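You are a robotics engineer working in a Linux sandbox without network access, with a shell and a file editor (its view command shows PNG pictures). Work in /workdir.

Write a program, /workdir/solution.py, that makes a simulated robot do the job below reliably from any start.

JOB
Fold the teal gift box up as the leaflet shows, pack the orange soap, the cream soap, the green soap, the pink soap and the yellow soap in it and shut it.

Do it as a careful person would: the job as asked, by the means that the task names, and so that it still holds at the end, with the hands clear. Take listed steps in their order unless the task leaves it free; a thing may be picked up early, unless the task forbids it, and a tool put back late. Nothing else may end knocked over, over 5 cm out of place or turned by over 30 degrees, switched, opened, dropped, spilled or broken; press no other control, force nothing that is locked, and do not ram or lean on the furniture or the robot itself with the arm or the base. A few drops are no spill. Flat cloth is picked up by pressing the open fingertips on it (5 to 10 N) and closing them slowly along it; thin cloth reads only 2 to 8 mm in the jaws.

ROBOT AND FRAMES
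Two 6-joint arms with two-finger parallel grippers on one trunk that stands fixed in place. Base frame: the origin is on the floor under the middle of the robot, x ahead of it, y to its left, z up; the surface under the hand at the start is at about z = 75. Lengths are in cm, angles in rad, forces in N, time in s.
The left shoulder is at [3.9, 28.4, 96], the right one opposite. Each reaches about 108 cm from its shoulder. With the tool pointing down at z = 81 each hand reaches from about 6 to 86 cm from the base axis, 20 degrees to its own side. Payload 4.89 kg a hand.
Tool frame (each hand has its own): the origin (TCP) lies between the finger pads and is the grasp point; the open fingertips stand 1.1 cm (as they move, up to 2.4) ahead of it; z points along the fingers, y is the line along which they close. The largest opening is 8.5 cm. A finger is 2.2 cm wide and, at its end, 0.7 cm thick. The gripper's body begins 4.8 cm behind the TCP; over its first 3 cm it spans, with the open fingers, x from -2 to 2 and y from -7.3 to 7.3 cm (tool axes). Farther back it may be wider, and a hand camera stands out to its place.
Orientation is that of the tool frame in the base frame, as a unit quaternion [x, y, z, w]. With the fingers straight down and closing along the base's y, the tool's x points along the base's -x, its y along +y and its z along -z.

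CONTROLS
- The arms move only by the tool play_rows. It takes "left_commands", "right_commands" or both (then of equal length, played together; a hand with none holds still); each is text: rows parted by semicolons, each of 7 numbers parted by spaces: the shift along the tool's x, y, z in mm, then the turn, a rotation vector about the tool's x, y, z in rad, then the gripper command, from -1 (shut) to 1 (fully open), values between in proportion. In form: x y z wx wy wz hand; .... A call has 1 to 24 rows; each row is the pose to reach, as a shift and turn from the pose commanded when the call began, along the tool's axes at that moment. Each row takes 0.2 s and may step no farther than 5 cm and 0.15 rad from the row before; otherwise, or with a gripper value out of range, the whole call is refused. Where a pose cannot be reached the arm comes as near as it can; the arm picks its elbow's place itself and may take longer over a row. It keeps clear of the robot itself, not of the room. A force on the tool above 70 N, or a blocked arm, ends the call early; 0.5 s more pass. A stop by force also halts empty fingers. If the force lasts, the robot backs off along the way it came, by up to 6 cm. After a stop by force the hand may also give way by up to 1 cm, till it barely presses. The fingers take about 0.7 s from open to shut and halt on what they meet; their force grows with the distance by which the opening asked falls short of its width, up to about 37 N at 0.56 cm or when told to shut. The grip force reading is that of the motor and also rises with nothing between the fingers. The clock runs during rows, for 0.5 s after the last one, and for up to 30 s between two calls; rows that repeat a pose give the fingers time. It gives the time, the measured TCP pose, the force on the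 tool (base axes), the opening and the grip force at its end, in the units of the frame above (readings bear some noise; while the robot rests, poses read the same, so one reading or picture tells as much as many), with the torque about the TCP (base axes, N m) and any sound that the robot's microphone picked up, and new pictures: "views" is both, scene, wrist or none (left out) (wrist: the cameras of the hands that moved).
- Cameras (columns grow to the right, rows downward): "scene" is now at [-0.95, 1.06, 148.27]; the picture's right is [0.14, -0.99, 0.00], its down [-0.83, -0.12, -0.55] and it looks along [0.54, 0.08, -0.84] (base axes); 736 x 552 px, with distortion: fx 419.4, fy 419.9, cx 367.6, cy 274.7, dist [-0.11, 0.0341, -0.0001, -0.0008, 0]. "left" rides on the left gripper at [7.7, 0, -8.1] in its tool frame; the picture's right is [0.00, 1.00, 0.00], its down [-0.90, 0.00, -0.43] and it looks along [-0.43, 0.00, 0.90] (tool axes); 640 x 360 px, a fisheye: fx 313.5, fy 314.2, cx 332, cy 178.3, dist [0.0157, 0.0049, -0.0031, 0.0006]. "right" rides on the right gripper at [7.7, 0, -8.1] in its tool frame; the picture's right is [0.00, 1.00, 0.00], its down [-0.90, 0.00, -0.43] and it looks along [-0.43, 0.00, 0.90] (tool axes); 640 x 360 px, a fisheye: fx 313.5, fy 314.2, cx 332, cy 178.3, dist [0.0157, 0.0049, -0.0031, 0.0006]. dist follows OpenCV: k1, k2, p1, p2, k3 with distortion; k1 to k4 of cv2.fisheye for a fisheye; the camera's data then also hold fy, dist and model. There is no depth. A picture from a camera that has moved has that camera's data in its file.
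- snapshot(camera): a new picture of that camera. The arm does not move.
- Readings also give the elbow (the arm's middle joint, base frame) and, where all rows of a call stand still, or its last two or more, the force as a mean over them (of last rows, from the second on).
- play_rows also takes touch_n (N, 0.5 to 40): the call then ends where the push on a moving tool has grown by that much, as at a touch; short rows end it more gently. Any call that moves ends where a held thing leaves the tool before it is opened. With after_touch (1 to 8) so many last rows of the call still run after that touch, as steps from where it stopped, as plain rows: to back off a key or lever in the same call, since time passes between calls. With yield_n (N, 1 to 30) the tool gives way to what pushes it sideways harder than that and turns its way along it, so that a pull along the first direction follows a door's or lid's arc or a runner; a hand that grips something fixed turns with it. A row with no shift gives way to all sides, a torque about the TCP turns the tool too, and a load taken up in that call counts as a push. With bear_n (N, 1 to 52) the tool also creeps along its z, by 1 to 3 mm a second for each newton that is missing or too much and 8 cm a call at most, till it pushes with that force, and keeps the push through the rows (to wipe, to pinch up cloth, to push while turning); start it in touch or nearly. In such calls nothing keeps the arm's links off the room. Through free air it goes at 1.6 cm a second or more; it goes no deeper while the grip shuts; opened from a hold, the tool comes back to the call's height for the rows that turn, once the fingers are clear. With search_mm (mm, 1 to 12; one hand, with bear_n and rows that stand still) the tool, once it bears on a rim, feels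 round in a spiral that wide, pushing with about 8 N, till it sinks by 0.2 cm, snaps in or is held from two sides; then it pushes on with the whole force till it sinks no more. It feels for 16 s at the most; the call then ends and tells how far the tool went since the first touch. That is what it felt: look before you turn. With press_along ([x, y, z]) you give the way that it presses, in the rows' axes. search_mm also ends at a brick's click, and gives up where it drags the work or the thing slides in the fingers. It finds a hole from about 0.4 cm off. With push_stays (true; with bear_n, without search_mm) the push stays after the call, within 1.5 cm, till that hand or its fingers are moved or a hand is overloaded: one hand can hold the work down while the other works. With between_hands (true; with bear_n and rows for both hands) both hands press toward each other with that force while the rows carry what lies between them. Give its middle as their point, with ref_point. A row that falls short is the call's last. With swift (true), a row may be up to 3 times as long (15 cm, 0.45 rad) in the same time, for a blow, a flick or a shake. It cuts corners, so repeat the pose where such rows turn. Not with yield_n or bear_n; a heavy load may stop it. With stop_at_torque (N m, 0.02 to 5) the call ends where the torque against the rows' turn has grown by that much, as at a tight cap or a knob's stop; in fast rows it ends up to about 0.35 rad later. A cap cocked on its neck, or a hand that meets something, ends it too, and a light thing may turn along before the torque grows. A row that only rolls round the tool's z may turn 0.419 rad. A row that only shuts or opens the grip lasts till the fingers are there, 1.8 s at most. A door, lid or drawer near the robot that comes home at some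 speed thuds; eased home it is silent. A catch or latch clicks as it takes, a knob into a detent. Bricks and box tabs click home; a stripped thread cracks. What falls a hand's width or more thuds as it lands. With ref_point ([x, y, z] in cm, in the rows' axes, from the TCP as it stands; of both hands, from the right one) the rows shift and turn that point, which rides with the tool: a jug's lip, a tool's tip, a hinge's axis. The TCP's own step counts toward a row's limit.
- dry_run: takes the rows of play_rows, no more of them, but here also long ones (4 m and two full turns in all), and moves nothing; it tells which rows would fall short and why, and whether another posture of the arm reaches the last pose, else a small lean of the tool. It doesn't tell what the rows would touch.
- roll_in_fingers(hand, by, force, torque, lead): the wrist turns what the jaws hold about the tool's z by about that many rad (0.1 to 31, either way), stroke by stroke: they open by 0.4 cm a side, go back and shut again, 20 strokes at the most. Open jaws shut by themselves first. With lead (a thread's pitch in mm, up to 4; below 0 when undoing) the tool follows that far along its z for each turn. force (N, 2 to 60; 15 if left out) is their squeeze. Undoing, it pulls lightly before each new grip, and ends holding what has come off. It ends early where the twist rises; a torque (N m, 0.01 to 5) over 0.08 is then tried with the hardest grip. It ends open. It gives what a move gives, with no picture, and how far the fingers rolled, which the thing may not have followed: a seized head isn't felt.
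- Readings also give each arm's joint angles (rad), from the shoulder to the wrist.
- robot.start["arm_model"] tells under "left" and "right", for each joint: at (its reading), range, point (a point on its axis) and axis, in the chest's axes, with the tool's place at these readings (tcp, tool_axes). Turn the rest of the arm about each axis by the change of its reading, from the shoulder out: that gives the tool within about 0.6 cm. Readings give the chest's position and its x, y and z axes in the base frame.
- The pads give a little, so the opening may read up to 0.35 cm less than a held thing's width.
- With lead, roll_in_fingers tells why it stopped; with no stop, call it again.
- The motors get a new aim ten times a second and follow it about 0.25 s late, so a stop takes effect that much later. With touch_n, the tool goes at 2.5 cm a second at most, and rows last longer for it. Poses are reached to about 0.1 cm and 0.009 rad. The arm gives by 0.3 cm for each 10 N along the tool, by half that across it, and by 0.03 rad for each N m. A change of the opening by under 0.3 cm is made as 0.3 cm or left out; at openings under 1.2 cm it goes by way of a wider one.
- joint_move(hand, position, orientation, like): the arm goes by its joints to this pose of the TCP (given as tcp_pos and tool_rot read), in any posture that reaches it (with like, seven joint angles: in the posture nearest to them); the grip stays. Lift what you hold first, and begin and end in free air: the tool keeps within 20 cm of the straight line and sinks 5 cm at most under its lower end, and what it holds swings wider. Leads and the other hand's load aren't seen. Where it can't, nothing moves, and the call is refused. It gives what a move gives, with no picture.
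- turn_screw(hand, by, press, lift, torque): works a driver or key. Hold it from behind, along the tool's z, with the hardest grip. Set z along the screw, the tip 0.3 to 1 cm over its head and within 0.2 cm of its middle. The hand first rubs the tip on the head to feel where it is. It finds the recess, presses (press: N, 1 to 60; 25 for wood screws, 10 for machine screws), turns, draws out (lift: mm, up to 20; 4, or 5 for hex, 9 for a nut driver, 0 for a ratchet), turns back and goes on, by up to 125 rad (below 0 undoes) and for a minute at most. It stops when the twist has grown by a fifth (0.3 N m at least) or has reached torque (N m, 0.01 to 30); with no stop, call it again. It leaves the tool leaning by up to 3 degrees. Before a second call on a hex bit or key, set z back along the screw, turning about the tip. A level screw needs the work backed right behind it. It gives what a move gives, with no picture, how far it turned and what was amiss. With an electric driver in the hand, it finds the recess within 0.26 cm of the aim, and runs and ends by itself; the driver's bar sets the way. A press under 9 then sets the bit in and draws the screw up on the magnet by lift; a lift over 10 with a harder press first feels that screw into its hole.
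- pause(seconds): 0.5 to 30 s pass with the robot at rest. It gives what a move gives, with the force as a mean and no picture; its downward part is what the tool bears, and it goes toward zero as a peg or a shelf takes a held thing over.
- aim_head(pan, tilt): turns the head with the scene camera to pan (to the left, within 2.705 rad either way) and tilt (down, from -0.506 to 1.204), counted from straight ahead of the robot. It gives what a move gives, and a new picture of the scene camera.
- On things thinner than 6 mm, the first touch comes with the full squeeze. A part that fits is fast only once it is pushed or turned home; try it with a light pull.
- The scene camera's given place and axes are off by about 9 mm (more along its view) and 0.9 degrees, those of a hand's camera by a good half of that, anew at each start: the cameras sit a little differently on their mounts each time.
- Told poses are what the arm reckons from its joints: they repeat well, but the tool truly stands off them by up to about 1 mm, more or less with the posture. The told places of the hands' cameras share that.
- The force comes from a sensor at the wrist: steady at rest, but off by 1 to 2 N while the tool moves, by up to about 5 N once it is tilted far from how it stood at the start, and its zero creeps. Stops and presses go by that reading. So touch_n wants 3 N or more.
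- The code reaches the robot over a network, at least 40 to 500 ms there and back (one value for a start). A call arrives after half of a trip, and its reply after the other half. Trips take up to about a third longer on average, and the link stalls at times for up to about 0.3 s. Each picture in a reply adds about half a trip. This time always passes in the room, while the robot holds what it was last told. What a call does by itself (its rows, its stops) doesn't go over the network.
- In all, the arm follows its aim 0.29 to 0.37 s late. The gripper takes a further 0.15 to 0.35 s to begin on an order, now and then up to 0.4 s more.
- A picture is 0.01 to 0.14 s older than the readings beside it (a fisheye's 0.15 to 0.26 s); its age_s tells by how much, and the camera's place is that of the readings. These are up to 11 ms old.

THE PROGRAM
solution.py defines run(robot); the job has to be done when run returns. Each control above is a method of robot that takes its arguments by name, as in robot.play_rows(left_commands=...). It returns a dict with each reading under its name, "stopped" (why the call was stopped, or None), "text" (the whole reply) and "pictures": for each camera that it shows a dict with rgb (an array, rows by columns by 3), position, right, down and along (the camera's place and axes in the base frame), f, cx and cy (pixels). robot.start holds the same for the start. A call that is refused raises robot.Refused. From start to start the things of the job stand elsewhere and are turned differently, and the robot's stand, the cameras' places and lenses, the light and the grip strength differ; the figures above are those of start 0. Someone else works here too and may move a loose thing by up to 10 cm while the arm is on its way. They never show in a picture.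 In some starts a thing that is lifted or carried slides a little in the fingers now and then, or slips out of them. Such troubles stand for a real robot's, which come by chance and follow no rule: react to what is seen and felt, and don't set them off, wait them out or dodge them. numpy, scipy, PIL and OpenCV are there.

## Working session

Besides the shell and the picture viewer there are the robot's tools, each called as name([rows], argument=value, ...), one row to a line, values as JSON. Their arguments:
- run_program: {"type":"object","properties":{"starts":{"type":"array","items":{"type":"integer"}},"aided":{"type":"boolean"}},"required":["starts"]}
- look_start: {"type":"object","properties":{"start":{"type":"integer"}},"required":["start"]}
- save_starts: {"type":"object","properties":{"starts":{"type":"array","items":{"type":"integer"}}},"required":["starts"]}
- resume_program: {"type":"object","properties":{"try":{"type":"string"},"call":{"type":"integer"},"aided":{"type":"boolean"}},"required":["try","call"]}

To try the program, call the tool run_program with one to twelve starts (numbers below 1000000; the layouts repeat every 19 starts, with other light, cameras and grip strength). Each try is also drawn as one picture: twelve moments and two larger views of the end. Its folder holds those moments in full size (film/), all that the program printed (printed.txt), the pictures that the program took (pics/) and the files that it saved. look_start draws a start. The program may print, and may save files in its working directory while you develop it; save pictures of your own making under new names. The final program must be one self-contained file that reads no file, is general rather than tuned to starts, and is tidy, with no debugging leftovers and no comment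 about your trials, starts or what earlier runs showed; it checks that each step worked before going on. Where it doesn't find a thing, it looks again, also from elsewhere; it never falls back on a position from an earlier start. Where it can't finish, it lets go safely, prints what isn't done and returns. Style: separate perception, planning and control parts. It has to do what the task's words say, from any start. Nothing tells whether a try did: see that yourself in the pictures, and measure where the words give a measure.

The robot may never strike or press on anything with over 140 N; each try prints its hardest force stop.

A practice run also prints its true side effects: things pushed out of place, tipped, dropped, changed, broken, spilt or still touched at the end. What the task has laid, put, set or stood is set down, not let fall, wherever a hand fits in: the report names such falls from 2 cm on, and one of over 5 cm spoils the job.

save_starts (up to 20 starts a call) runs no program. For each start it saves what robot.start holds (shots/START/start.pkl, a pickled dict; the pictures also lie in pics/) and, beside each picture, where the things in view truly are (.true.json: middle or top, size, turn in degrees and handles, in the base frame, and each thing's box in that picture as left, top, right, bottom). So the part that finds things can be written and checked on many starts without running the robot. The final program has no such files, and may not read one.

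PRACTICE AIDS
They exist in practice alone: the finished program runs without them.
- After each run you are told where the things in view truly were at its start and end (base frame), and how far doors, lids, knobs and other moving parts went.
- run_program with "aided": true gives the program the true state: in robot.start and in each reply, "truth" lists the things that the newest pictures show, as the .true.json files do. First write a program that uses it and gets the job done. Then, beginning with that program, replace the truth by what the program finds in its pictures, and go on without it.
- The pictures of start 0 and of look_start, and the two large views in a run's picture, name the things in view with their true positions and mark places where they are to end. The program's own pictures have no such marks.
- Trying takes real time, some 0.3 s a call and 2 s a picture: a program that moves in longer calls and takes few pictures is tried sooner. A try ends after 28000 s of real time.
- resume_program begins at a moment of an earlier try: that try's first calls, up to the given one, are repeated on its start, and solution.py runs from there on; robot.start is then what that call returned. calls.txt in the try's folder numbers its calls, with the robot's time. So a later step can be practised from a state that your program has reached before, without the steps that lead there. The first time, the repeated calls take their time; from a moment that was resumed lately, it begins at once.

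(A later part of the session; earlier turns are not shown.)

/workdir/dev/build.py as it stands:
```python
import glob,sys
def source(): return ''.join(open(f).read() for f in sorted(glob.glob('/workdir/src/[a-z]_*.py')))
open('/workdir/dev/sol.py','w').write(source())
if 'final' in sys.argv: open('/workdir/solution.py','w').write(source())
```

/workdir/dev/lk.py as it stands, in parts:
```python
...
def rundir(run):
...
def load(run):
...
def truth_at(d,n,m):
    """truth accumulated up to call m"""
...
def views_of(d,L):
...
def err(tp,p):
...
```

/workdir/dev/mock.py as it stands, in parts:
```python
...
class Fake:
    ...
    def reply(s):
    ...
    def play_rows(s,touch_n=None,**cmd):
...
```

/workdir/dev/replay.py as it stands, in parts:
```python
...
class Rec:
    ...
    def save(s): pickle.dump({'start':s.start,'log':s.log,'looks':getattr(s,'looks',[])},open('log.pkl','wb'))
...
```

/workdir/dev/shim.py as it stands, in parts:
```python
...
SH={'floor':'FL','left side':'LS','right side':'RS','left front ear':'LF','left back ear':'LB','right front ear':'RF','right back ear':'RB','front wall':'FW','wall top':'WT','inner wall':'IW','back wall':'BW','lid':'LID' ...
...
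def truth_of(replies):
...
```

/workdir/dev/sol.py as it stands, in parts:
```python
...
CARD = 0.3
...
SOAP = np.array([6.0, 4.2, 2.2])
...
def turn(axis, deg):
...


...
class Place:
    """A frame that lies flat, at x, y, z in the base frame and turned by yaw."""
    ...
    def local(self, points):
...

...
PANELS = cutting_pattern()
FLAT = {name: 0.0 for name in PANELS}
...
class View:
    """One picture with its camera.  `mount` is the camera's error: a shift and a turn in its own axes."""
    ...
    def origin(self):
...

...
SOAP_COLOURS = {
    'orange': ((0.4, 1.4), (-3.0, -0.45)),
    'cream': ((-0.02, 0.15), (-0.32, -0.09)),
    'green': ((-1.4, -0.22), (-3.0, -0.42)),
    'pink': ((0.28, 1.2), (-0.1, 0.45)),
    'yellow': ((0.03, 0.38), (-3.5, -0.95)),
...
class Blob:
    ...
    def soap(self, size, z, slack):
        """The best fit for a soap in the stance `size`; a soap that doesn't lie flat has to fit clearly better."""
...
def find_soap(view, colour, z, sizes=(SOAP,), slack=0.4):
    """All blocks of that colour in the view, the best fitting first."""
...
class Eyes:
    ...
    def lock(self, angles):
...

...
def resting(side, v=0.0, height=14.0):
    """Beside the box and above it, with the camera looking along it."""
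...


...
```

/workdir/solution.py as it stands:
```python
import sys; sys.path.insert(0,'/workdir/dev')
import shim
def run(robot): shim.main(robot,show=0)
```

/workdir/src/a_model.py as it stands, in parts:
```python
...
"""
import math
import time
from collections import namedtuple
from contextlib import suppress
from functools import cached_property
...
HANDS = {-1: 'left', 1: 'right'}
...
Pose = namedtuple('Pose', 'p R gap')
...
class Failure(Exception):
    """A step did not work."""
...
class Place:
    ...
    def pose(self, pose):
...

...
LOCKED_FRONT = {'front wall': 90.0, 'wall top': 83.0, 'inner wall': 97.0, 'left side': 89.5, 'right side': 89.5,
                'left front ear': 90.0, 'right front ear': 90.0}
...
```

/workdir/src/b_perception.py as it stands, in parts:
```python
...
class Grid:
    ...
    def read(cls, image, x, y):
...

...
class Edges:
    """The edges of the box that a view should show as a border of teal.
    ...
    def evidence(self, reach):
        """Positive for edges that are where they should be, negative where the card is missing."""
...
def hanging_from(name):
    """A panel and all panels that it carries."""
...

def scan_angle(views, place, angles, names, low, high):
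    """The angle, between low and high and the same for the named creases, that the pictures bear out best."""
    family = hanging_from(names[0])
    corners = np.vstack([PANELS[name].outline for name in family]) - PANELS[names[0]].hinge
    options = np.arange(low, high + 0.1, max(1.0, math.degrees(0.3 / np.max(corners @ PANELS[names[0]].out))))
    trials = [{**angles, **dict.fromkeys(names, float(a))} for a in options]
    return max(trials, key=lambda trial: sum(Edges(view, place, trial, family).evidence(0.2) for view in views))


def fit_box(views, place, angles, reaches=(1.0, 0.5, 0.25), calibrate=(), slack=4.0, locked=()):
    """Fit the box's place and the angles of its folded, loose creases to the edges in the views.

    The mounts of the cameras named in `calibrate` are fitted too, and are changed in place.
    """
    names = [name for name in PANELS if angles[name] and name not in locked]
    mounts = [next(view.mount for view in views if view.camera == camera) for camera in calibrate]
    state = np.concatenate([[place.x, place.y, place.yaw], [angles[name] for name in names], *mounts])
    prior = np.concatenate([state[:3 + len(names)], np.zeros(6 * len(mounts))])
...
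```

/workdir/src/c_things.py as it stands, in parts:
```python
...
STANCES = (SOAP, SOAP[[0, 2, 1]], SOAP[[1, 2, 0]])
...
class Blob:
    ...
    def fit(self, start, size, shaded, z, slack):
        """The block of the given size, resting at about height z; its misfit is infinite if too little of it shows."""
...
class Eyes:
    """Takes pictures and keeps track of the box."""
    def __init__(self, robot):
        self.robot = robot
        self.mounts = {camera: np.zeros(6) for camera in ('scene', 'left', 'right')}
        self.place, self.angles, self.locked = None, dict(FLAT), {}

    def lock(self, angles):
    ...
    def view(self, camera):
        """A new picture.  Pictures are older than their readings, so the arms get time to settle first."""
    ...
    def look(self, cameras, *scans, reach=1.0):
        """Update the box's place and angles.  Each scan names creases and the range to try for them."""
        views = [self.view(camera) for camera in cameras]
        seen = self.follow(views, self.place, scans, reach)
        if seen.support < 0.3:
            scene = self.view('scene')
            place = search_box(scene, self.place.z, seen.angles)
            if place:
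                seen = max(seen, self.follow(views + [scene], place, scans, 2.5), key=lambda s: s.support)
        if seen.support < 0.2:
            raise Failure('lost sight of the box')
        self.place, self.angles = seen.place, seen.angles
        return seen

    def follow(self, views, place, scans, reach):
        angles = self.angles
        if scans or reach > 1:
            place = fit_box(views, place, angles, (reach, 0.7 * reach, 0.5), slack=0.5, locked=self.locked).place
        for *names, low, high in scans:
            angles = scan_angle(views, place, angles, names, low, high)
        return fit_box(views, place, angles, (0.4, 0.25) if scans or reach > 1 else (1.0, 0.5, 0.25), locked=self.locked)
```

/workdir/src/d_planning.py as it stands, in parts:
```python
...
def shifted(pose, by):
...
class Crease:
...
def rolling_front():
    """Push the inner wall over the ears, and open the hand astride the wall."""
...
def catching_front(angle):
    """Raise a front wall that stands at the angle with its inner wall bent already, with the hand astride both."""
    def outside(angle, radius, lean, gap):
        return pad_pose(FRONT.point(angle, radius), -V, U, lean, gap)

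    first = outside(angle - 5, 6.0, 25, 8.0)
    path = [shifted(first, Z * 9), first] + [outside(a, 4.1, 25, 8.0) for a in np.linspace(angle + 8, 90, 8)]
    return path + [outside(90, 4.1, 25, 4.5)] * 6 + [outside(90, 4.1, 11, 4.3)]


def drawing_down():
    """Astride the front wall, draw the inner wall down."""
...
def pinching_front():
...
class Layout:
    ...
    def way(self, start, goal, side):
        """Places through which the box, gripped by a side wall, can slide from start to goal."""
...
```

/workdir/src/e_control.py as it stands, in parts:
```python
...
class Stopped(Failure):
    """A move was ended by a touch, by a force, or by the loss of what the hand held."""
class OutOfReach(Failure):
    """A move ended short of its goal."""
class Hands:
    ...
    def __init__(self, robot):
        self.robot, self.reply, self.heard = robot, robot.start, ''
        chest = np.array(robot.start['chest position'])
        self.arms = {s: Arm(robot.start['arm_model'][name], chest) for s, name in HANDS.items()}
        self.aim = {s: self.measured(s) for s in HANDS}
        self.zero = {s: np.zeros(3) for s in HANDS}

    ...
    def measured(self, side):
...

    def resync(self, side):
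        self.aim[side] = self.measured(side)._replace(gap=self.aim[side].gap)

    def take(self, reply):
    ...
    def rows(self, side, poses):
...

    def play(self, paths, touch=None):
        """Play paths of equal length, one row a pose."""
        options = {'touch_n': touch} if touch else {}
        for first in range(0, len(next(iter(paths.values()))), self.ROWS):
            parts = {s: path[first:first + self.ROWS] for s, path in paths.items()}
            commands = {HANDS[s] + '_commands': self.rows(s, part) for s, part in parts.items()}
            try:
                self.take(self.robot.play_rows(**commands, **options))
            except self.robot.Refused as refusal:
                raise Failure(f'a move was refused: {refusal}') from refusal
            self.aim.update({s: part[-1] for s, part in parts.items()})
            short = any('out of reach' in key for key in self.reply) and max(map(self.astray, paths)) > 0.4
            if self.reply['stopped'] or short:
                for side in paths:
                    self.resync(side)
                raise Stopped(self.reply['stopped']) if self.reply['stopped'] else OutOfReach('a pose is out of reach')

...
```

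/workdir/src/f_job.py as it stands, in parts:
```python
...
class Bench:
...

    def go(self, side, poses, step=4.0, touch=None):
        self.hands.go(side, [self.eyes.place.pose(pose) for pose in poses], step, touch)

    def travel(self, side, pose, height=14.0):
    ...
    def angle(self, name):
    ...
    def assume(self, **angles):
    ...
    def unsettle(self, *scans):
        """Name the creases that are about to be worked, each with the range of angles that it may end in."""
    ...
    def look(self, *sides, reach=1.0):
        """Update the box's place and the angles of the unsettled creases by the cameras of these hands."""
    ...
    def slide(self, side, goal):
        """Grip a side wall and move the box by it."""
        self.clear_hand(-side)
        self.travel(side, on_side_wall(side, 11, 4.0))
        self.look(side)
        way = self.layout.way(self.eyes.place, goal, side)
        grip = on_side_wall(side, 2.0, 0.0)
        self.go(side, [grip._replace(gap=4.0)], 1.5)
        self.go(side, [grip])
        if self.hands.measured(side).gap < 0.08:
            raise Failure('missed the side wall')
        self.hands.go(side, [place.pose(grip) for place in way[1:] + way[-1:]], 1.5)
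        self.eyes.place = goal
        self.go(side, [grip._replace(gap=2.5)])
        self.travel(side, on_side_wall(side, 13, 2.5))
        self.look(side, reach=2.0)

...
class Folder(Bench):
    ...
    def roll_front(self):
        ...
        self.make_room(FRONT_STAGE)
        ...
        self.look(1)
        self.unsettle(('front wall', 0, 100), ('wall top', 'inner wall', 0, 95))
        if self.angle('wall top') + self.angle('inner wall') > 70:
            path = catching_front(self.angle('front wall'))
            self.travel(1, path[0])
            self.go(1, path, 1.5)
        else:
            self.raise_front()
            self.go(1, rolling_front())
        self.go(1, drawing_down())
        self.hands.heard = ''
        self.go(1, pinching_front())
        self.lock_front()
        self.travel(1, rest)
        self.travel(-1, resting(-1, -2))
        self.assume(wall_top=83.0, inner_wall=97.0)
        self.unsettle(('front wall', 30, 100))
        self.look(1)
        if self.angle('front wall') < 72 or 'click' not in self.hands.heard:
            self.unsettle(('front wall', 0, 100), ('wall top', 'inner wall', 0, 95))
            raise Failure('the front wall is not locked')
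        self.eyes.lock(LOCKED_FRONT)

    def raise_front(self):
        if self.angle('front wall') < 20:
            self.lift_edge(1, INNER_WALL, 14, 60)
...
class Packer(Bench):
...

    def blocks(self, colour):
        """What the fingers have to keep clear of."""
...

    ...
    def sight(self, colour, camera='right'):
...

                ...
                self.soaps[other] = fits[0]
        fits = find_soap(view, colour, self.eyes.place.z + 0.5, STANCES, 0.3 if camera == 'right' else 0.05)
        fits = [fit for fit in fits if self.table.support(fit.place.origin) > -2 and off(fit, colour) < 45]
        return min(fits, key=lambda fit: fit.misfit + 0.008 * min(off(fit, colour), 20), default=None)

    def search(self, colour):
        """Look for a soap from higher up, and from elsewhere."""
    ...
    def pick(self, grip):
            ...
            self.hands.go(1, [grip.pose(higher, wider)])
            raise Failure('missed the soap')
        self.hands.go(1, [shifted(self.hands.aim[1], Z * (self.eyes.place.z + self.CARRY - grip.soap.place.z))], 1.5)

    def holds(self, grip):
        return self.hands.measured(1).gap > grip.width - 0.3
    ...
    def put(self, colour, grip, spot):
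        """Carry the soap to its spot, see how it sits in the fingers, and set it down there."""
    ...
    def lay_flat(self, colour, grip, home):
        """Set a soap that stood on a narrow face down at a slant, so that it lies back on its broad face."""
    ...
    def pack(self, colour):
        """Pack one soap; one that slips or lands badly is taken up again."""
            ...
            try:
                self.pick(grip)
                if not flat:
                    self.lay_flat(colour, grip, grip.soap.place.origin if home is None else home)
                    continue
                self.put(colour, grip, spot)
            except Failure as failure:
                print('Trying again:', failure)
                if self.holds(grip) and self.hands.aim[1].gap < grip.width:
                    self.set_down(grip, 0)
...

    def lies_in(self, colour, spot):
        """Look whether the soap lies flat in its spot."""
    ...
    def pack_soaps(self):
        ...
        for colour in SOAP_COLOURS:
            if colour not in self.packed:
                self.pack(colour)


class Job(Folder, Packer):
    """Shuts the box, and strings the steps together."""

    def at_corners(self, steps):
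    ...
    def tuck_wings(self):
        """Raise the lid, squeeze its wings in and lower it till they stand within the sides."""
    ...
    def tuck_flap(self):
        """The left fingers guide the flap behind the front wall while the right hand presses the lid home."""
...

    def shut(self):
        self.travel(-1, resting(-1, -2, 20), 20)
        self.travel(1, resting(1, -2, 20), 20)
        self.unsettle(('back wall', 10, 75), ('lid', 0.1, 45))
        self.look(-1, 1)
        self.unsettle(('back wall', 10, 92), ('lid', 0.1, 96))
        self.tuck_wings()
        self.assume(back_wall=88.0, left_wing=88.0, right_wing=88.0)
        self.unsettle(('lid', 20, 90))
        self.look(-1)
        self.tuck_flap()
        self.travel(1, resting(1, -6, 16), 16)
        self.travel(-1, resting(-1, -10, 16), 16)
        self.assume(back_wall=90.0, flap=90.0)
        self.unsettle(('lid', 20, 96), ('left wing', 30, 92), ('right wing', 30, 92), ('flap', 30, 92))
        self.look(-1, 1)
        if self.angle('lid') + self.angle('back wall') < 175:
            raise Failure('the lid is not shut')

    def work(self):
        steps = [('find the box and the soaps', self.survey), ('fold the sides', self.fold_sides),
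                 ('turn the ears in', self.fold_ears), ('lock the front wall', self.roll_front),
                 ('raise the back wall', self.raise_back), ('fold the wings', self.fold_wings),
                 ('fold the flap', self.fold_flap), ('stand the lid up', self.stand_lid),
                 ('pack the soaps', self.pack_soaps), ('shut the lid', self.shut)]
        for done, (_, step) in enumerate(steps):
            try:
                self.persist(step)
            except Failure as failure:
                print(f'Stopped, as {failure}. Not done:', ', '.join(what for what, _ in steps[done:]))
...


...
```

```bash
cd /workdir; cp -r src /tmp/src_057; python3 - <<'E'
import re
p='src/b_perception.py'; s=open(p).read()
old=s[s.index('def scan_angle(views'):s.index('def fit_box(')]
new='''def best_borne_out(views, place, trials, name):
    """Of several sets of angles the one that the pictures bear out best, for a panel and all that it carries."""
    family = hanging_from(name)
    return max(trials, key=lambda trial: sum(Edges(view, place, trial, family).evidence(0.2) for view in views))


def scan_angle(views, place, angles, names, low, high):
    """Find the angle between low and high, the same for all the named creases."""
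    corners = np.vstack([PANELS[name].outline for name in hanging_from(names[0])]) - PANELS[names[0]].hinge
    options = np.arange(low, high + 0.1, max(1.0, math.degrees(0.3 / np.max(corners @ PANELS[names[0]].out))))
    return best_borne_out(views, place, [{**angles, **dict.fromkeys(names, float(a))} for a in options], names[0])


def scan_angles(views, place, angles, scans):
    """Find several angles in turn.  Where the second crease rides on the first, start from several guesses of it."""
    trials = [angles]
    if len(scans) > 1 and PANELS[scans[1][0]].parent == scans[0][0]:
        *names, low, high = scans[1]
        trials += [{**angles, **dict.fromkeys(names, float(a))} for a in np.arange(low, high, 24 / len(names))]
    for *names, low, high in scans:
        trials = [scan_angle(views, place, trial, names, low, high) for trial in trials]
    return best_borne_out(views, place, trials, scans[0][0])


'''
s=s.replace(old,new); open(p,'w').write(s)
p='src/c_things.py'; s=open(p).read()
s=s.replace('''        for *names, low, high in scans:
            angles = scan_angle(views, place, angles, names, low, high)
''','''        if scans:
            angles = scan_angles(views, place, angles, scans)
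''')
open(p,'w').write(s)
E
cd dev; python3 build.py; cat > t12.py <<'E'
"""replay all looks with scans; report errors old (sequential) vs new"""
from lk import *
import time, sol
def old(views,place,angles,scans):
    for *names,low,high in scans: angles=scan_angle(views,place,angles,names,low,high)
    return angles
new=sol.scan_angles
for run in sys.argv[1:]:
    d=load(run)
    for L in d['looks']:
        sc=L['scans']
        if len(sc)<2 or PANELS[sc[1][0]].parent!=sc[0][0]: continue
        vs=views_of(d,L); tp,ta=truth_at(d,L['call'],L['call']+len(vs)); out=[]
        names=[n for s in sc for n in s[:-2]]
        for f in(old,new):
            sol.scan_angles=f; E=Eyes(None); E.place=Place(*L['place']); E.angles=L['angles']; t=time.time()
            s=E.follow(vs,E.place,sc,L['kw'].get('reach',1.0)); out.append(([round(s.angles[n]) for n in names],round(s.support,2),round(time.time()-t,1)))
        T=[round(ta[n]) for n in names]; e=[max(abs(np.array(o[0])-T)) for o in out]
        if max(e)>8: print(run,L['call'],[shim.SH[n] for n in names],T,*out,flush=True)
E
(python3 t12.py 057_start19 057_start21 057_start25 057_start27 057_start28 057_start29 > /tmp/o1 &  python3 t12.py 057_start30 057_start32 057_start34 057_start35 057_start36 057_start37 > /tmp/o2; wait); cat /tmp/o1 /tmp/o2
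```

```text
057_start19 46 ['LS', 'LF', 'LB'] [87, -13, -13] ([89, -22, -23], np.float64(0.67), 0.6) ([89, -22, -23], np.float64(0.67), 2.1)
057_start19 149 ['FW', 'WT', 'IW'] [52, 54, 23] ([90, 0, 0], np.float64(0.4), 1.4) ([54, 39, 38], np.float64(0.46), 11.1)
057_start19 171 ['FW', 'WT', 'IW'] [52, 56, 23] ([90, 0, 0], np.float64(0.4), 1.8) ([49, 43, 44], np.float64(0.47), 18.0)
057_start21 154 ['FW', 'WT', 'IW'] [52, 56, 34] ([74, 0, 0], np.float64(0.48), 1.5) ([52, 49, 50], np.float64(0.61), 13.6)
057_start21 195 ['FW', 'WT', 'IW'] [18, 54, 33] ([13, 72, 73], np.float64(0.5), 2.2) ([18, 48, 41], np.float64(0.64), 15.9)
057_start21 246 ['BW', 'LID', 'FLAP'] [30, 0, 20] ([70, 0, 0], np.float64(0.3), 1.5) ([15, 21, 0], np.float64(0.34), 4.3)
057_start21 256 ['BW', 'LID', 'FLAP'] [2, -1, 20] ([0, 0, 36], np.float64(0.54), 1.4) ([0, 0, 36], np.float64(0.54), 3.6)
057_start21 469 ['LID', 'LW', 'RW', 'FLAP'] [92, 88, 88, 88] ([89, 88, 82, 67], np.float64(0.63), 1.8) ([89, 88, 82, 67], np.float64(0.63), 6.7)
057_start25 46 ['RS', 'RF', 'RB'] [86, -10, -10] ([88, -20, -20], np.float64(0.61), 0.6) ([88, -20, -20], np.float64(0.61), 2.2)
057_start25 63 ['LS', 'LF', 'LB'] [87, -13, -13] ([89, -29, -30], np.float64(0.73), 0.4) ([89, -29, -30], np.float64(0.73), 1.5)
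057_start25 138 ['FW', 'WT', 'IW'] [52, 20, 46] ([72, 0, 0], np.float64(0.56), 1.3) ([51, 34, 33], np.float64(0.67), 10.7)
057_start25 158 ['FW', 'WT', 'IW'] [52, 20, 48] ([72, 0, 0], np.float64(0.52), 1.3) ([51, 34, 34], np.float64(0.62), 10.2)
057_start27 45 ['RS', 'RF', 'RB'] [87, -13, -13] ([88, -24, -23], np.float64(0.67), 0.4) ([88, -24, -23], np.float64(0.67), 1.4)
057_start27 151 ['FW', 'WT', 'IW'] [52, 24, 69] ([93, 0, 0], np.float64(0.51), 1.3) ([48, 52, 52], np.float64(0.63), 13.6)
057_start27 192 ['FW', 'WT', 'IW'] [23, 21, 62] ([0, 56, 51], np.float64(0.64), 2.4) ([22, 41, 41], np.float64(0.65), 12.4)
057_start27 245 ['BW', 'LID', 'FLAP'] [31, 12, 19] ([31, 0, 10], np.float64(0.39), 1.0) ([17, 20, 0], np.float64(0.35), 3.3)
057_start27 255 ['BW', 'LID', 'FLAP'] [2, 0, 19] ([0, 2, 16], np.float64(0.71), 1.3) ([6, -8, 40], np.float64(0.63), 3.6)
057_start27 446 ['LID', 'LW', 'RW', 'FLAP'] [92, 88, 88, 88] ([88, 88, 81, 73], np.float64(0.64), 3.1) ([88, 88, 81, 73], np.float64(0.64), 9.8)
057_start28 45 ['RS', 'RF', 'RB'] [87, -13, -13] ([88, -25, -23], np.float64(0.66), 0.7) ([87, -12, -11], np.float64(0.77), 2.4)
057_start28 179 ['BW', 'LID', 'FLAP'] [32, 12, 20] ([32, 0, 12], np.float64(0.57), 1.5) ([32, 0, 12], np.float64(0.57), 4.9)
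057_start28 188 ['BW', 'LID', 'FLAP'] [2, 0, 20] ([1, 0, 30], np.float64(0.65), 2.3) ([6, -8, 40], np.float64(0.68), 3.6)
057_start28 382 ['LID', 'LW', 'RW', 'FLAP'] [92, 88, 88, 88] ([88, 88, 82, 70], np.float64(0.57), 2.7) ([88, 88, 82, 70], np.float64(0.57), 8.3)
057_start29 210 ['BW', 'LID', 'FLAP'] [2, -1, 20] ([0, 3, 26], np.float64(0.6), 1.0) ([8, -9, 44], np.float64(0.66), 2.9)
057_start29 453 ['LID', 'LW', 'RW', 'FLAP'] [93, 88, 88, 88] ([89, 82, 80, 74], np.float64(0.71), 2.3) ([89, 82, 80, 74], np.float64(0.71), 6.1)
057_start30 135 ['FW', 'WT', 'IW'] [52, 24, 48] ([72, 14, 14], np.float64(0.5), 1.8) ([51, 36, 36], np.float64(0.66), 10.6)
057_start30 172 ['FW', 'WT', 'IW'] [49, 23, 48] ([69, 3, 3], np.float64(0.48), 2.0) ([49, 35, 36], np.float64(0.62), 15.8)
057_start32 171 ['BW', 'LID', 'FLAP'] [30, 12, 21] ([33, 0, 7], np.float64(0.49), 1.5) ([16, 22, 0], np.float64(0.48), 3.9)
057_start32 180 ['BW', 'LID', 'FLAP'] [2, 0, 21] ([2, 1, 12], np.float64(0.71), 1.4) ([7, -9, 39], np.float64(0.68), 3.4)
057_start32 380 ['LID', 'LW', 'RW', 'FLAP'] [92, 88, 88, 88] ([89, 81, 82, 68], np.float64(0.71), 2.0) ([89, 81, 82, 68], np.float64(0.71), 9.1)
057_start34 45 ['RS', 'RF', 'RB'] [86, -11, -11] ([89, -20, -19], np.float64(0.59), 0.4) ([89, -20, -19], np.float64(0.59), 2.0)
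057_start34 174 ['BW', 'LID', 'FLAP'] [30, 12, 21] ([32, 0, 9], np.float64(0.38), 1.5) ([16, 21, 0], np.float64(0.36), 3.8)
057_start34 395 ['LID', 'LW', 'RW', 'FLAP'] [92, 88, 88, 88] ([90, 82, 81, 67], np.float64(0.6), 2.5) ([90, 82, 81, 67], np.float64(0.6), 8.3)
057_start35 172 ['BW', 'LID', 'FLAP'] [30, 12, 15] ([31, 0, 7], np.float64(0.63), 1.0) ([31, 0, 7], np.float64(0.63), 2.6)
057_start35 396 ['LID', 'LW', 'RW', 'FLAP'] [92, 88, 88, 88] ([90, 82, 79, 70], np.float64(0.75), 1.9) ([90, 82, 79, 70], np.float64(0.75), 9.9)
057_start36 62 ['LS', 'LF', 'LB'] [87, -13, -13] ([89, -22, -23], np.float64(0.77), 0.6) ([89, -22, -23], np.float64(0.77), 2.4)
057_start36 149 ['FW', 'WT', 'IW'] [52, 54, 26] ([92, 0, 0], np.float64(0.51), 1.9) ([51, 26, 16], np.float64(0.66), 12.0)
057_start36 172 ['FW', 'WT', 'IW'] [52, 57, 26] ([92, 0, 0], np.float64(0.52), 1.7) ([51, 47, 47], np.float64(0.65), 16.3)
057_start37 149 ['FW', 'WT', 'IW'] [52, 56, 35] ([74, 0, 0], np.float64(0.45), 2.0) ([53, 48, 49], np.float64(0.64), 15.1)
057_start37 190 ['FW', 'WT', 'IW'] [17, 50, 31] ([17, 88, 90], np.float64(0.59), 2.1) ([17, 88, 90], np.float64(0.59), 16.6)
```

```bash
cd /workdir; cp /tmp/src_057/b_perception.py /tmp/src_057/c_things.py src/; cd dev; python3 build.py; cat > t12.py <<'E'
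from lk import *
import time, sol
for run in sys.argv[1:]:
    d=load(run)
    for L in d['looks']:
        sc=L['scans']
        if len(sc)<2 or sc[0][0]!='front wall': continue
        vs=views_of(d,L); tp,ta=truth_at(d,L['call'],L['call']+len(vs)); out=[]
        names=['front wall','wall top','inner wall']
        for sc in([('front wall',0,100),('wall top','inner wall',20,70)],[('front wall',0,100),('wall top','inner wall',20,70),('front wall',0,100)]):
            E=Eyes(None); E.place=Place(*L['place']); E.angles={**L['angles'],'front wall':52,'wall top':40,'inner wall':40}; t=time.time()
            s=E.follow(vs,E.place,sc,L['kw'].get('reach',1.0)); out.append(([round(s.angles[n]) for n in names],float(round(s.support,2)),round(time.time()-t,1)))
        print(run,L['call'],[round(ta[n]) for n in names],*out,flush=True)
E
(python3 t12.py 057_start19 057_start21 057_start25 057_start27  > /tmp/o1 &  python3 t12.py 057_start30 057_start36 057_start37 > /tmp/o2; wait); cat /tmp/o1 /tmp/o2
```

```text
057_start19 149 [52, 54, 23] ([52, 41, 42], 0.48, 2.1) ([52, 41, 42], 0.48, 3.3)
057_start19 171 [52, 56, 23] ([56, 38, 37], 0.46, 2.0) ([56, 38, 37], 0.46, 2.8)
057_start21 154 [52, 56, 34] ([53, 48, 50], 0.62, 1.2) ([53, 46, 47], 0.65, 2.0)
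057_start21 195 [18, 54, 33] ([26, 40, 39], 0.63, 1.6) ([26, 40, 39], 0.63, 2.8)
057_start25 138 [52, 20, 46] ([48, 25, 19], 0.65, 1.8) ([47, 26, 20], 0.66, 3.5)
057_start25 158 [52, 20, 48] ([48, 25, 19], 0.63, 2.1) ([47, 26, 21], 0.62, 2.8)
057_start27 151 [52, 24, 69] ([51, 45, 48], 0.67, 1.7) ([51, 46, 47], 0.66, 2.8)
057_start27 192 [23, 21, 62] ([23, 40, 41], 0.66, 1.8) ([23, 40, 41], 0.66, 3.1)
057_start30 135 [52, 24, 48] ([51, 36, 36], 0.66, 1.8) ([51, 36, 36], 0.66, 3.3)
057_start30 172 [49, 23, 48] ([49, 36, 36], 0.62, 2.0) ([49, 36, 36], 0.62, 2.6)
057_start36 149 [52, 54, 26] ([53, 43, 43], 0.68, 1.2) ([53, 43, 43], 0.68, 2.0)
057_start36 172 [52, 57, 26] ([52, 46, 46], 0.67, 1.3) ([52, 46, 46], 0.67, 1.9)
057_start37 149 [52, 56, 35] ([53, 48, 48], 0.62, 1.5) ([53, 47, 47], 0.64, 2.8)
057_start37 190 [17, 50, 31] ([16, 42, 42], 0.62, 1.7) ([16, 42, 42], 0.62, 3.4)
```

```bash
cd /workdir; python3 - <<'E'
def sub(p,a,b):
    s=open(p).read(); assert s.count(a)==1,(p,a,s.count(a)); open(p,'w').write(s.replace(a,b))
sub('src/a_model.py','import math\nimport time','import math\nimport re\nimport time')
sub('src/a_model.py','from contextlib import suppress','from contextlib import contextmanager, suppress')
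p='src/e_control.py'
s=open(p).read()
old=s[s.index('    def play(self, paths'):s.index('    def go(self, side, poses')]
new='''    @contextmanager
    def carrying(self):
        """Meanwhile it is a mishap when a thing leaves the fingers."""
        self.loaded = True
        try:
            yield
        finally:
            self.loaded = False

    def play(self, paths, touch=None):
        """Play paths of equal length, one row a pose.  Gives what is left of them where card slid out of a hand."""
        options = {'touch_n': touch} if touch else {}
        length = len(next(iter(paths.values())))
        for first in range(0, length, self.ROWS):
            parts = {s: path[first:first + self.ROWS] for s, path in paths.items()}
            commands = {HANDS[s] + '_commands': self.rows(s, part) for s, part in parts.items()}
            try:
                self.take(self.robot.play_rows(**commands, **options))
            except self.robot.Refused as refusal:
                raise Failure(f'a move was refused: {refusal}') from refusal
            self.aim.update({s: part[-1] for s, part in parts.items()})
            if stop := self.reply['stopped']:
                meant = {s: paths.get(s, [self.aim[s]] * length) for s in HANDS}
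                self.resync(*HANDS)
                row = re.search(r'row (\\d+).*left the tool', stop)
                if self.loaded or not row:
                    raise Stopped(stop)
                return {s: path[min(first + int(row[1]), length) - 1:] for s, path in meant.items()}
            if any('out of reach' in key for key in self.reply) and max(map(self.astray, paths)) > 0.4:
                self.resync(*paths)
                raise OutOfReach('a pose is out of reach')
        return {}

    def in_rows(self, waypoints, step):
        """Straight paths from waypoint to waypoint, with both hands in step if both have waypoints."""
        paths = {s: [self.aim[s]] for s in waypoints}
        for goals in zip(*waypoints.values()):
            legs = [(path[-1], goal) for path, goal in zip(paths.values(), goals)]
            turns = [Rotation.from_matrix(a.R.T @ b.R).as_rotvec() for a, b in legs]
            count = math.ceil(max(1, *[np.linalg.norm(b.p - a.p) / step for a, b in legs],
                                  *[np.linalg.norm(w) / 0.14 for w in turns]))
            for path, (a, b), w in zip(paths.values(), legs, turns):
                path += [Pose(a.p + (b.p - a.p) * k, a.R @ Rotation.from_rotvec(w * k).as_matrix(), b.gap)
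                         for k in np.arange(1, count + 1) / count]
        return {s: path[1:] for s, path in paths.items()}

    def follow(self, waypoints, step=4.0, touch=None):
        """Go through the waypoints; a call that ends early as card slides through the fingers is taken up again."""
        for _ in range(8):
            if not (waypoints := self.play(self.in_rows(waypoints, step), touch)):
                return
        raise Stopped('the card keeps catching in the fingers')

'''
s=s.replace(old,new); open(p,'w').write(s)
sub(p,'''    def resync(self, side):
        self.aim[side] = self.measured(side)._replace(gap=self.aim[side].gap)
''','''    def resync(self, *sides):
        self.aim.update({s: self.measured(s)._replace(gap=self.aim[s].gap) for s in sides})
''')
sub(p,"        self.robot, self.reply, self.heard = robot, robot.start, ''\n","        self.robot, self.reply, self.heard, self.loaded = robot, robot.start, '', False\n")
p='src/f_job.py'
sub(p,'''        self.hands.go(side, [place.pose(grip) for place in way[1:] + way[-1:]], 1.5)
''','''        with self.hands.carrying():
            self.hands.go(side, [place.pose(grip) for place in way[1:] + way[-1:]], 1.5)
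''')
sub(p,'''                self.pick(grip)
                if not flat:
                    self.lay_flat(colour, grip, grip.soap.place.origin if home is None else home)
                    continue
                self.put(colour, grip, spot)
''','''                self.pick(grip)
                with self.hands.carrying():
                    self.lift(grip)
                    if not flat:
                        self.lay_flat(colour, grip, grip.soap.place.origin if home is None else home)
                        continue
                    self.put(colour, grip, spot)
''')
sub(p,'''            raise Failure('missed the soap')
        self.hands.go(1, [shifted(''','''            raise Failure('missed the soap')

    def lift(self, grip):
        self.hands.go(1, [shifted(''')
sub(p,'''        self.unsettle(('front wall', 0, 100), ('wall top', 'inner wall', 0, 95))
        if self.angle('wall top') + self.angle('inner wall') > 70:
            path = catching_front(self.angle('front wall'))
            self.travel(1, path[0])
            self.go(1, path, 1.5)
        else:
            self.raise_front()
            self.go(1, rolling_front())
        self.go(1, drawing_down())
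        self.hands.heard = ''
        self.go(1, pinching_front())
''','''        if self.angle('wall top') + self.angle('inner wall') > 62:
            path = catching_front(self.angle('front wall'))
            self.travel(1, path[0])
        else:
            path = rolling_front()
            self.raise_front()
        self.expect_loose_front()
        self.hands.heard = ''
        self.go(1, path)
        self.go(1, drawing_down())
        self.go(1, pinching_front())
''')
sub(p,'''        self.assume(wall_top=83.0, inner_wall=97.0)
        self.unsettle(('front wall', 30, 100))
        self.look(1)
        if self.angle('front wall') < 72 or 'click' not in self.hands.heard:
            self.unsettle(('front wall', 0, 100), ('wall top', 'inner wall', 0, 95))
            raise Failure('the front wall is not locked')
        self.eyes.lock(LOCKED_FRONT)

    def raise_front(self):
''','''        self.assume(front_wall=90.0, wall_top=83.0, inner_wall=97.0)
        self.unsettle(('front wall', 30, 100))
        self.look(1)
        if self.angle('front wall') < 72 or 'click' not in self.hands.heard:
            self.expect_loose_front()
            raise Failure('the front wall is not locked')
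        self.eyes.lock(LOCKED_FRONT)

    def expect_loose_front(self):
        """A front wall that is let go before it is locked springs half open, with its inner wall bent."""
        self.assume(front_wall=50.0, wall_top=40.0, inner_wall=40.0)
        self.unsettle(('front wall', 0, 100), ('wall top', 'inner wall', 20, 70))

    def raise_front(self):
        self.unsettle(('front wall', 0, 100))
''')
p='src/d_planning.py'
sub(p,'''    first = outside(angle - 5, 6.0, 25, 8.0)
    path = [shifted(first, Z * 9), first] + [outside(a, 4.1, 25, 8.0) for a in np.linspace(angle + 8, 90, 8)]
    return path + [outside(90, 4.1, 25, 4.5)] * 6 + [outside(90, 4.1, 11, 4.3)]
''','''    path = [shifted(outside(angle - 6, 6.0, 36, 8.0), Z * z) for z in np.linspace(10, 0, 7)]
    path += [outside(a, 4.1, 36, 8.0) for a in np.linspace(min(angle + 8, 90), 90, 8)]
    return path + [outside(90, 4.1, 36, 4.5)] * 6 + [outside(90, 4.1, lean, 4.3) for lean in np.linspace(31, 11, 5)]
''')
E
sed -n '/def catching_front/,/^def drawing/p' src/d_planning.py
```

```text
def catching_front(angle):
    """Raise a front wall that stands at the angle with its inner wall bent already, with the hand astride both."""
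    def outside(angle, radius, lean, gap):
        return pad_pose(FRONT.point(angle, radius), -V, U, lean, gap)

    path = [shifted(outside(angle - 6, 6.0, 36, 8.0), Z * z) for z in np.linspace(10, 0, 7)]
    path += [outside(a, 4.1, 36, 8.0) for a in np.linspace(min(angle + 8, 90), 90, 8)]
    return path + [outside(90, 4.1, 36, 4.5)] * 6 + [outside(90, 4.1, lean, 4.3) for lean in np.linspace(31, 11, 5)]


def drawing_down():
```

```bash
cd /workdir/dev; python3 build.py; cat > t13.py <<'E'
from lk import *
import time, sol
for run in sys.argv[1:]:
    d=load(run); Ls=d['looks']
    L=Ls[-2]
    vs=views_of(d,L); tp,ta=truth_at(d,L['call'],L['call']+len(vs)); out=[]
    for ang,sc in(({},L['scans']),({'lid':64.},()),({'lid':64.},[('lid',55,72)])):
        E=Eyes(None); E.place=Place(*L['place']); E.angles={**L['angles'],**ang}; E.locked=LOCKED_FRONT
        s=E.follow(vs,E.place,sc,1.0); out.append('| %s lid %.0f sup %.2f'%(err(tp,s.place),s.angles['lid'],s.support))
    print(run,'prior',err(tp,Place(*L['place'])),'true',round(ta['lid']),round(ta['back wall']),*out,flush=True)
    for L in(Ls[-3],Ls[-1]):
        p=Place(*L['place'])
        print('   ',[[(c[:2],[tuple(np.round(p.local(f.place.origin)[:2]).astype(int).tolist()) for f in find_soap(v,c,p.z+CARD)]) for c in SOAP_COLOURS if find_soap(v,c,p.z+CARD)] for v in views_of(d,L)])
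E
(python3 t13.py 057_start21 057_start27 057_start28 057_start29  > /tmp/o1 &  python3 t13.py 057_start32 057_start34 057_start35 > /tmp/o2; wait); cat /tmp/o1 /tmp/o2; python3 lk.py 057_start32 382 >/dev/null
```

```text
057_start21 prior 0.15 0.49 -1.2 true 63 90 | 0.08 0.09 -0.5 lid 41 sup 0.41 | 0.07 0.07 -0.5 lid 65 sup 0.55 | 0.08 0.07 -0.5 lid 65 sup 0.49
    [[('or', [(-6, 3)]), ('cr', [(0, 3)]), ('gr', [(-4, -3)]), ('pi', [(6, 3)]), ('ye', [(4, -3)])], [('or', [(-6, 3)]), ('cr', [(0, 4)]), ('gr', [(-4, -3)]), ('pi', [(6, 4)]), ('ye', [(4, -3)])]]
    [[], []]
057_start27 prior -0.06 0.68 0.3 true 62 91 | 0.01 0.05 0.1 lid 65 sup 0.58 | 0.01 0.05 0.1 lid 65 sup 0.58 | 0.01 0.05 0.1 lid 65 sup 0.59
    [[('or', [(-6, 3)]), ('cr', [(0, 4)]), ('gr', [(6, 4)]), ('pi', [(-4, -3)]), ('ye', [(4, -3)])], [('or', [(-6, 3)]), ('cr', [(0, 3), (67, 3), (51, 5)]), ('gr', [(6, 3)]), ('pi', [(-4, -3)]), ('ye', [(4, -3)])]]
    [[], [('cr', [(52, 2)])]]
057_start28 prior -0.04 0.64 0.9 true 64 91 | 0.07 0.03 0.1 lid 64 sup 0.43 | 0.07 0.02 0.2 lid 63 sup 0.39 | 0.07 0.02 0.2 lid 64 sup 0.43
    [[('or', [(-6, 3)]), ('cr', [(0, 3), (26, -18), (-47, -18)]), ('gr', [(-4, -3)]), ('pi', [(6, 3)]), ('ye', [(4, -3)])], [('or', [(-6, 3)]), ('cr', [(0, 3), (61, -3), (58, 1)]), ('gr', [(-4, -3)]), ('pi', [(6, 3)]), ('ye', [(4, -3)])]]
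    [[], [('cr', [(58, 0)])]]
057_start29 prior 0.09 0.67 -0.0 true 63 90 | 0.04 0.09 0.2 lid 67 sup 0.56 | 0.05 0.07 0.4 lid 63 sup 0.53 | 0.04 0.09 0.2 lid 67 sup 0.56
    [[('or', [(-6, 3)]), ('cr', [(0, 3), (-19, 14)]), ('gr', [(-4, -3)]), ('pi', [(6, 4)]), ('ye', [(4, -3)])], [('or', [(-6, 3)]), ('cr', [(0, 4), (80, 39), (66, 6)]), ('gr', [(-4, -3)]), ('pi', [(6, 4)]), ('ye', [(4, -3)])]]
    [[('cr', [(-20, 13)])], []]
057_start32 prior -0.15 0.78 0.7 true 62 91 | -0.03 0.06 0.3 lid 64 sup 0.46 | -0.04 0.05 0.4 lid 64 sup 0.45 | -0.04 0.05 0.4 lid 64 sup 0.48
    [[('or', [(-6, 3)]), ('cr', [(0, 3)]), ('gr', [(6, 3)]), ('pi', [(-4, -3)]), ('ye', [(4, -3)])], [('or', [(-6, 3)]), ('cr', [(0, 4)]), ('gr', [(6, 3)]), ('pi', [(-4, -3)]), ('ye', [(4, -3)])]]
    [[], []]
057_start34 prior 0.15 0.54 -1.1 true 63 91 | -0.02 -0.00 -0.1 lid 25 sup 0.44 | -0.02 -0.00 -0.1 lid 63 sup 0.39 | -0.02 -0.00 -0.1 lid 66 sup 0.46
    [[('or', [(-6, 3)]), ('cr', [(-24, 29), (0, 3), (-27, 19)]), ('gr', [(-4, -3)]), ('pi', [(6, 4)]), ('ye', [(4, -3)])], [('or', [(-6, 3)]), ('cr', [(0, 3), (76, 32), (76, 38), (80, 23)]), ('gr', [(-4, -3)]), ('pi', [(6, 4)]), ('ye', [(4, -3)])]]
    [[('cr', [(-22, 16)])], [('cr', [(62, 1)])]]
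057_start35 prior -0.03 1.14 -0.5 true 62 90 | -0.07 0.23 0.0 lid 90 sup 0.40 | -0.06 0.23 -0.0 lid 64 sup 0.52 | -0.07 0.23 0.0 lid 64 sup 0.52
    [[('or', [(-6, 3)]), ('cr', [(0, 3)]), ('gr', [(-4, -3)]), ('pi', [(6, 3)]), ('ye', [(4, -3)])], [('or', [(-6, 3)]), ('cr', [(0, 3)]), ('gr', [(-4, -3)]), ('pi', [(6, 3)]), ('ye', [(4, -3)])]]
    [[('cr', [(20, -22)])], []]
```

View /tmp/a.png

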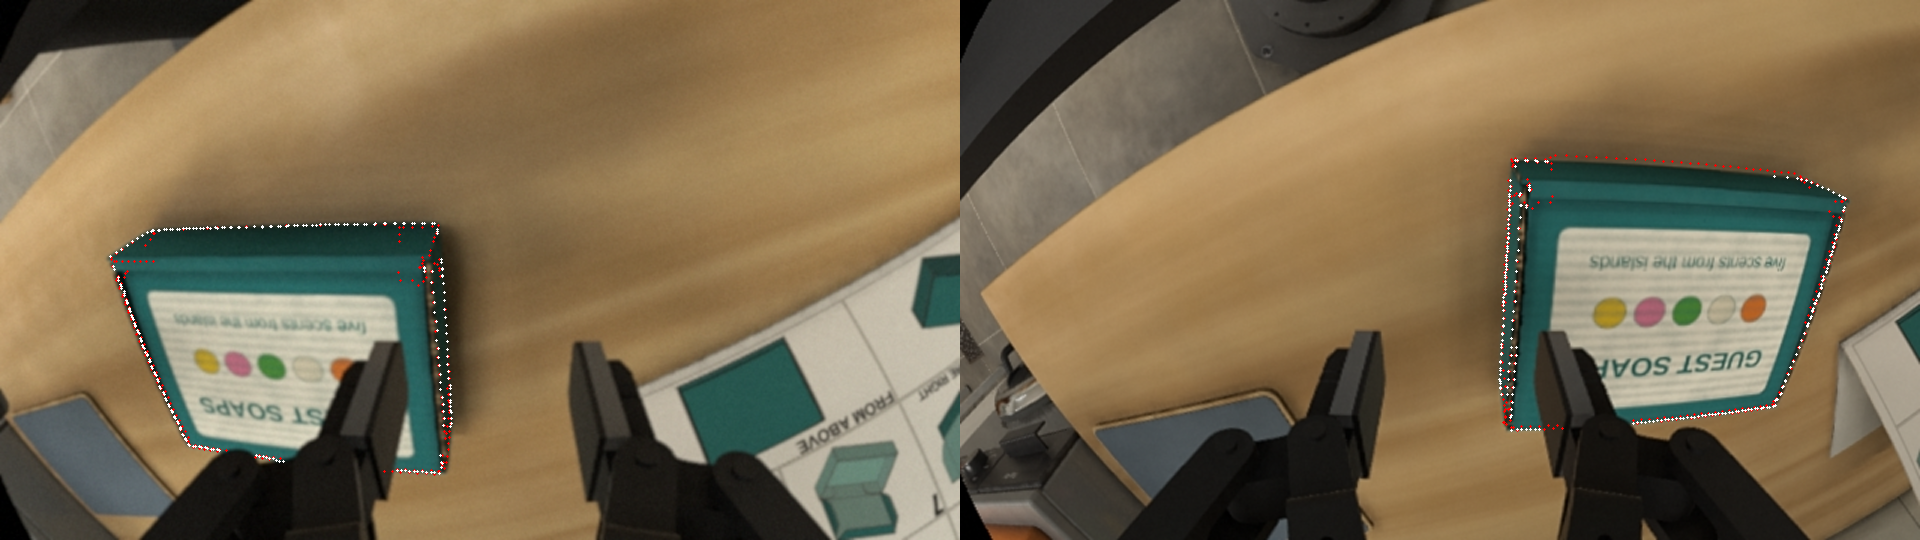

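```bash
cd /workdir; python3 - <<'E'
def sub(p,a,b):
    s=open(p).read(); assert s.count(a)==1,(p,a,s.count(a)); open(p,'w').write(s.replace(a,b))
p='src/c_things.py'
sub(p,"        self.place, self.angles, self.locked = None, dict(FLAT), {}\n","        self.place, self.angles, self.locked, self.views = None, dict(FLAT), {}, []\n")
sub(p,"        views = [self.view(camera) for camera in cameras]\n        seen = self.follow","        views = self.views = [self.view(camera) for camera in cameras]\n        seen = self.follow")
p='src/f_job.py'
sub(p,'''    def blocks(self, colour):''','''    def soaps_showing(self):
        """The colours of the soaps that the last look at the box showed in it."""
        return {colour for view in self.eyes.views for colour in SOAP_COLOURS
                if any(map(self.in_box, find_soap(view, colour, self.eyes.place.z + CARD)))}

    def blocks(self, colour):''')
sub(p,'''            if colour not in self.packed:
                self.pack(colour)
''','''            if colour not in self.packed:
                self.pack(colour)
        for colour in SOAP_COLOURS.keys() - self.soaps_showing():
            if not self.lies_in(colour, self.packed[colour]):
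                del self.packed[colour]
                raise Failure(f'the {colour} soap is out of its place')
''')
sub(p,'''        fits = find_soap(view, colour, self.eyes.place.z + 0.5, STANCES, 0.3 if camera == 'right' else 0.05)
''','''        fits = find_soap(view, colour, self.eyes.place.z + 0.5, STANCES, 0.3 if camera == 'right' else 0.05)
        if camera == 'right':
            stacked = find_soap(view, colour, self.eyes.place.z + 0.5 + SOAP[2], slack=0.3)
            fits += [fit._replace(misfit=fit.misfit + 0.05) for fit in stacked]
''')
s=open(p).read()
old=s[s.index('    def shut(self):'):s.index('    def work(self):')]
new='''    def shut(self):
        self.travel(-1, resting(-1, -2, 20), 20)
        self.travel(1, resting(1, -2, 20), 20)
        self.unsettle(('back wall', 10, 75), ('lid', 0.1, 55))
        self.look(-1, 1)
        ajar = self.eyes.angles
        try:
            self.tuck_wings()
            self.assume(back_wall=90.0, left_wing=88.0, right_wing=88.0, lid=64.0)
            self.unsettle(('lid', 55, 72))
            self.look(-1)
            self.tuck_flap()
            self.check_lid()
        except Failure:
            self.eyes.angles = ajar
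            self.unsettle(('back wall', 10, 92), ('lid', 0.1, 96))
            raise

    def check_lid(self):
        """With the hands clear, the lid has to stay level and hide the soaps."""
        self.travel(1, resting(1, -6, 16), 16)
        self.travel(-1, resting(-1, -10, 16), 16)
        self.assume(back_wall=90.0, flap=90.0)
        self.unsettle(('lid', 20, 96))
        self.look(-1, 1)
        if self.angle('lid') + self.angle('back wall') < 174 or self.soaps_showing():
            raise Failure('the lid is not shut')

'''
open(p,'w').write(s.replace(old,new))
E
cd dev; python3 build.py; cat > t13.py <<'E'
from lk import *
import time, sol
for run in sys.argv[1:]:
    d=load(run); Ls=d['looks']
    L=Ls[-1]
    vs=views_of(d,L); tp,ta=truth_at(d,L['call'],L['call']+len(vs)); out=[]
    for sc in(L['scans'],[('lid',20,96)]):
        E=Eyes(None); E.place=Place(*L['place']); E.angles={**L['angles']}; E.locked=LOCKED_FRONT
        s=E.follow(vs,E.place,sc,1.0); out.append('| %s lid %.0f bw %.0f sup %.2f'%(err(tp,s.place),s.angles['lid'],s.angles['back wall'],s.support))
    print(run,'true',round(ta['lid']),round(ta['back wall']),*out,flush=True)
    # stacked hypothesis on ordinary soap views
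    z=L['place'][3]; worst=[]
    for nm,k,r in d['log']:
        if nm=='snapshot' and k['camera']=='right' and r['time']>Ls[-9 ]['t'] if False else False: pass
    i0=int([l for l in open(rundir(run)+'/trace.txt') if 'pack orange' in l][0][1:].split(']')[0])
    for j,(nm,k,r) in enumerate(d['log'][i0:Ls[-3]['call']],i0):
        if nm!='snapshot' or k['camera']!='right' or j%2: continue
        v=View('right',r['pictures']['right'],L['mounts']['right'].copy()); T=shim.truth_of([r])[2]
        for c,t in T.items():
            if t['centre'][2]>78: continue
            a,b=[[f for f in find_soap(v,c,z+zz,slack=.3) if np.linalg.norm(f.place.origin[:2]-t['centre'][:2])<4] for zz in(.5,2.7)]
            if b and(not a or b[0].misfit+.05<a[0].misfit+.02): worst.append((j,c,round(a[0].misfit,2) if a else None,round(float(b[0].misfit),2),round(float(b[0].place.z-z),1)))
    print('   ',worst,flush=True)
E
(python3 t13.py 057_start21 057_start27 057_start28 057_start29  > /tmp/o1 2>&1 &  python3 t13.py 057_start32 057_start34 057_start35 > /tmp/o2 2>&1; wait); cat /tmp/o1 /tmp/o2
```

```text
057_start21 true 92 90 | 0.08 0.16 -0.6 lid 89 bw 90 sup 0.61 | 0.08 0.13 -0.7 lid 90 bw 89 sup 0.62
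    [(424, 'orange', None, 0.15, 2.6)]
057_start27 true 92 91 | 0.04 -0.04 0.5 lid 88 bw 91 sup 0.66 | 0.05 -0.05 0.5 lid 88 bw 91 sup 0.66
    [(414, 'orange', np.float64(0.27), 0.19, 2.6)]
057_start28 true 92 91 | 0.08 0.01 -0.7 lid 88 bw 92 sup 0.58 | 0.08 -0.01 -0.8 lid 88 bw 91 sup 0.63
    []
057_start29 true 93 90 | 0.08 0.03 -0.2 lid 88 bw 91 sup 0.71 | 0.09 0.03 -0.2 lid 88 bw 91 sup 0.73
    [(346, 'yellow', np.float64(0.24), 0.2, 2.7)]
057_start32 true 92 91 | -0.00 0.14 -0.3 lid 89 bw 91 sup 0.71 | -0.01 0.12 -0.3 lid 89 bw 90 sup 0.76
    [(312, 'pink', None, 0.08, 2.3), (318, 'cream', np.float64(0.14), 0.07, 2.4)]
057_start34 true 92 91 | 0.01 0.00 0.5 lid 90 bw 90 sup 0.63 | 0.01 -0.01 0.5 lid 90 bw 89 sup 0.63
    []
057_start35 true 92 90 | -0.07 0.17 0.1 lid 91 bw 89 sup 0.73 | -0.09 0.15 0.0 lid 90 bw 89 sup 0.69
    [(370, 'orange', np.float64(0.28), 0.07, 2.7)]
```

```bash
cd /workdir/dev; grep -n '^\[3[01][0-9]\]' ../runs/057_start32/trace.txt | cut -c1-140; grep '^\[3[67][0-9]\]' ../runs/057_start35/trace.txt | cut -c1-140; python3 - <<'E'
from lk import *
ims=[]
for run,j in(('057_start32',312),('057_start32',318),('057_start35',370),('057_start27',414)):
    d=load(run); ims.append(d['log'][j][2]['pictures']['right']['rgb'])
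from PIL import Image
Image.fromarray(np.vstack([np.hstack(ims[:2]),np.hstack(ims[2:])]).astype(np.uint8)).save('/tmp/a.png')
E
```

```text
63:[302]   look sup 0.63 err -0.06 0.04 -0.1
64:[303]   soap cream n1 h2.2 fit 0.04 err -0.14 0.03 0.22 -0 true [49.6, 23.0, 76.4] 160.0 tilt 0
65:[303] pack green t=783
66:[306]   soap green n1 h2.2 fit 0.06 err 0.28 0.03 -0.28 0 true [58.3, -18.3, 76.8] 175.0 tilt 0
67:[313]   soap green n1 h2.2 fit 0.04 err 0.24 -0.10 -0.20 -1 true [47.4, 17.4, 82.9] 160.0 tilt 1
68:[315]   STOP stopped in row 9 (right hand): the force on the tool changed by as much as was a
69:[319]   look sup 0.71 err -0.07 0.05 -0.1
[365]   soap yellow n1 h2.2 fit 0.05 err 0.25 -0.10 -0.17 -1 true [40.7, 19.7, 82.8] 76.0 tilt 0
[367]   STOP stopped in row 8 (right hand): the force on the tool changed by as much as was a
[371]   look sup 0.73 err 0.01 -0.02 0.4
[372]   soap yellow n1 h2.2 fit 0.06 err 0.29 -0.10 0.22 -0 true [40.7, 19.7, 76.4] 76.0 tilt 0
[372] shut t=845
[376]   look sup 0.62 err -0.03 -0.10 0.5 RW=48(44)
```

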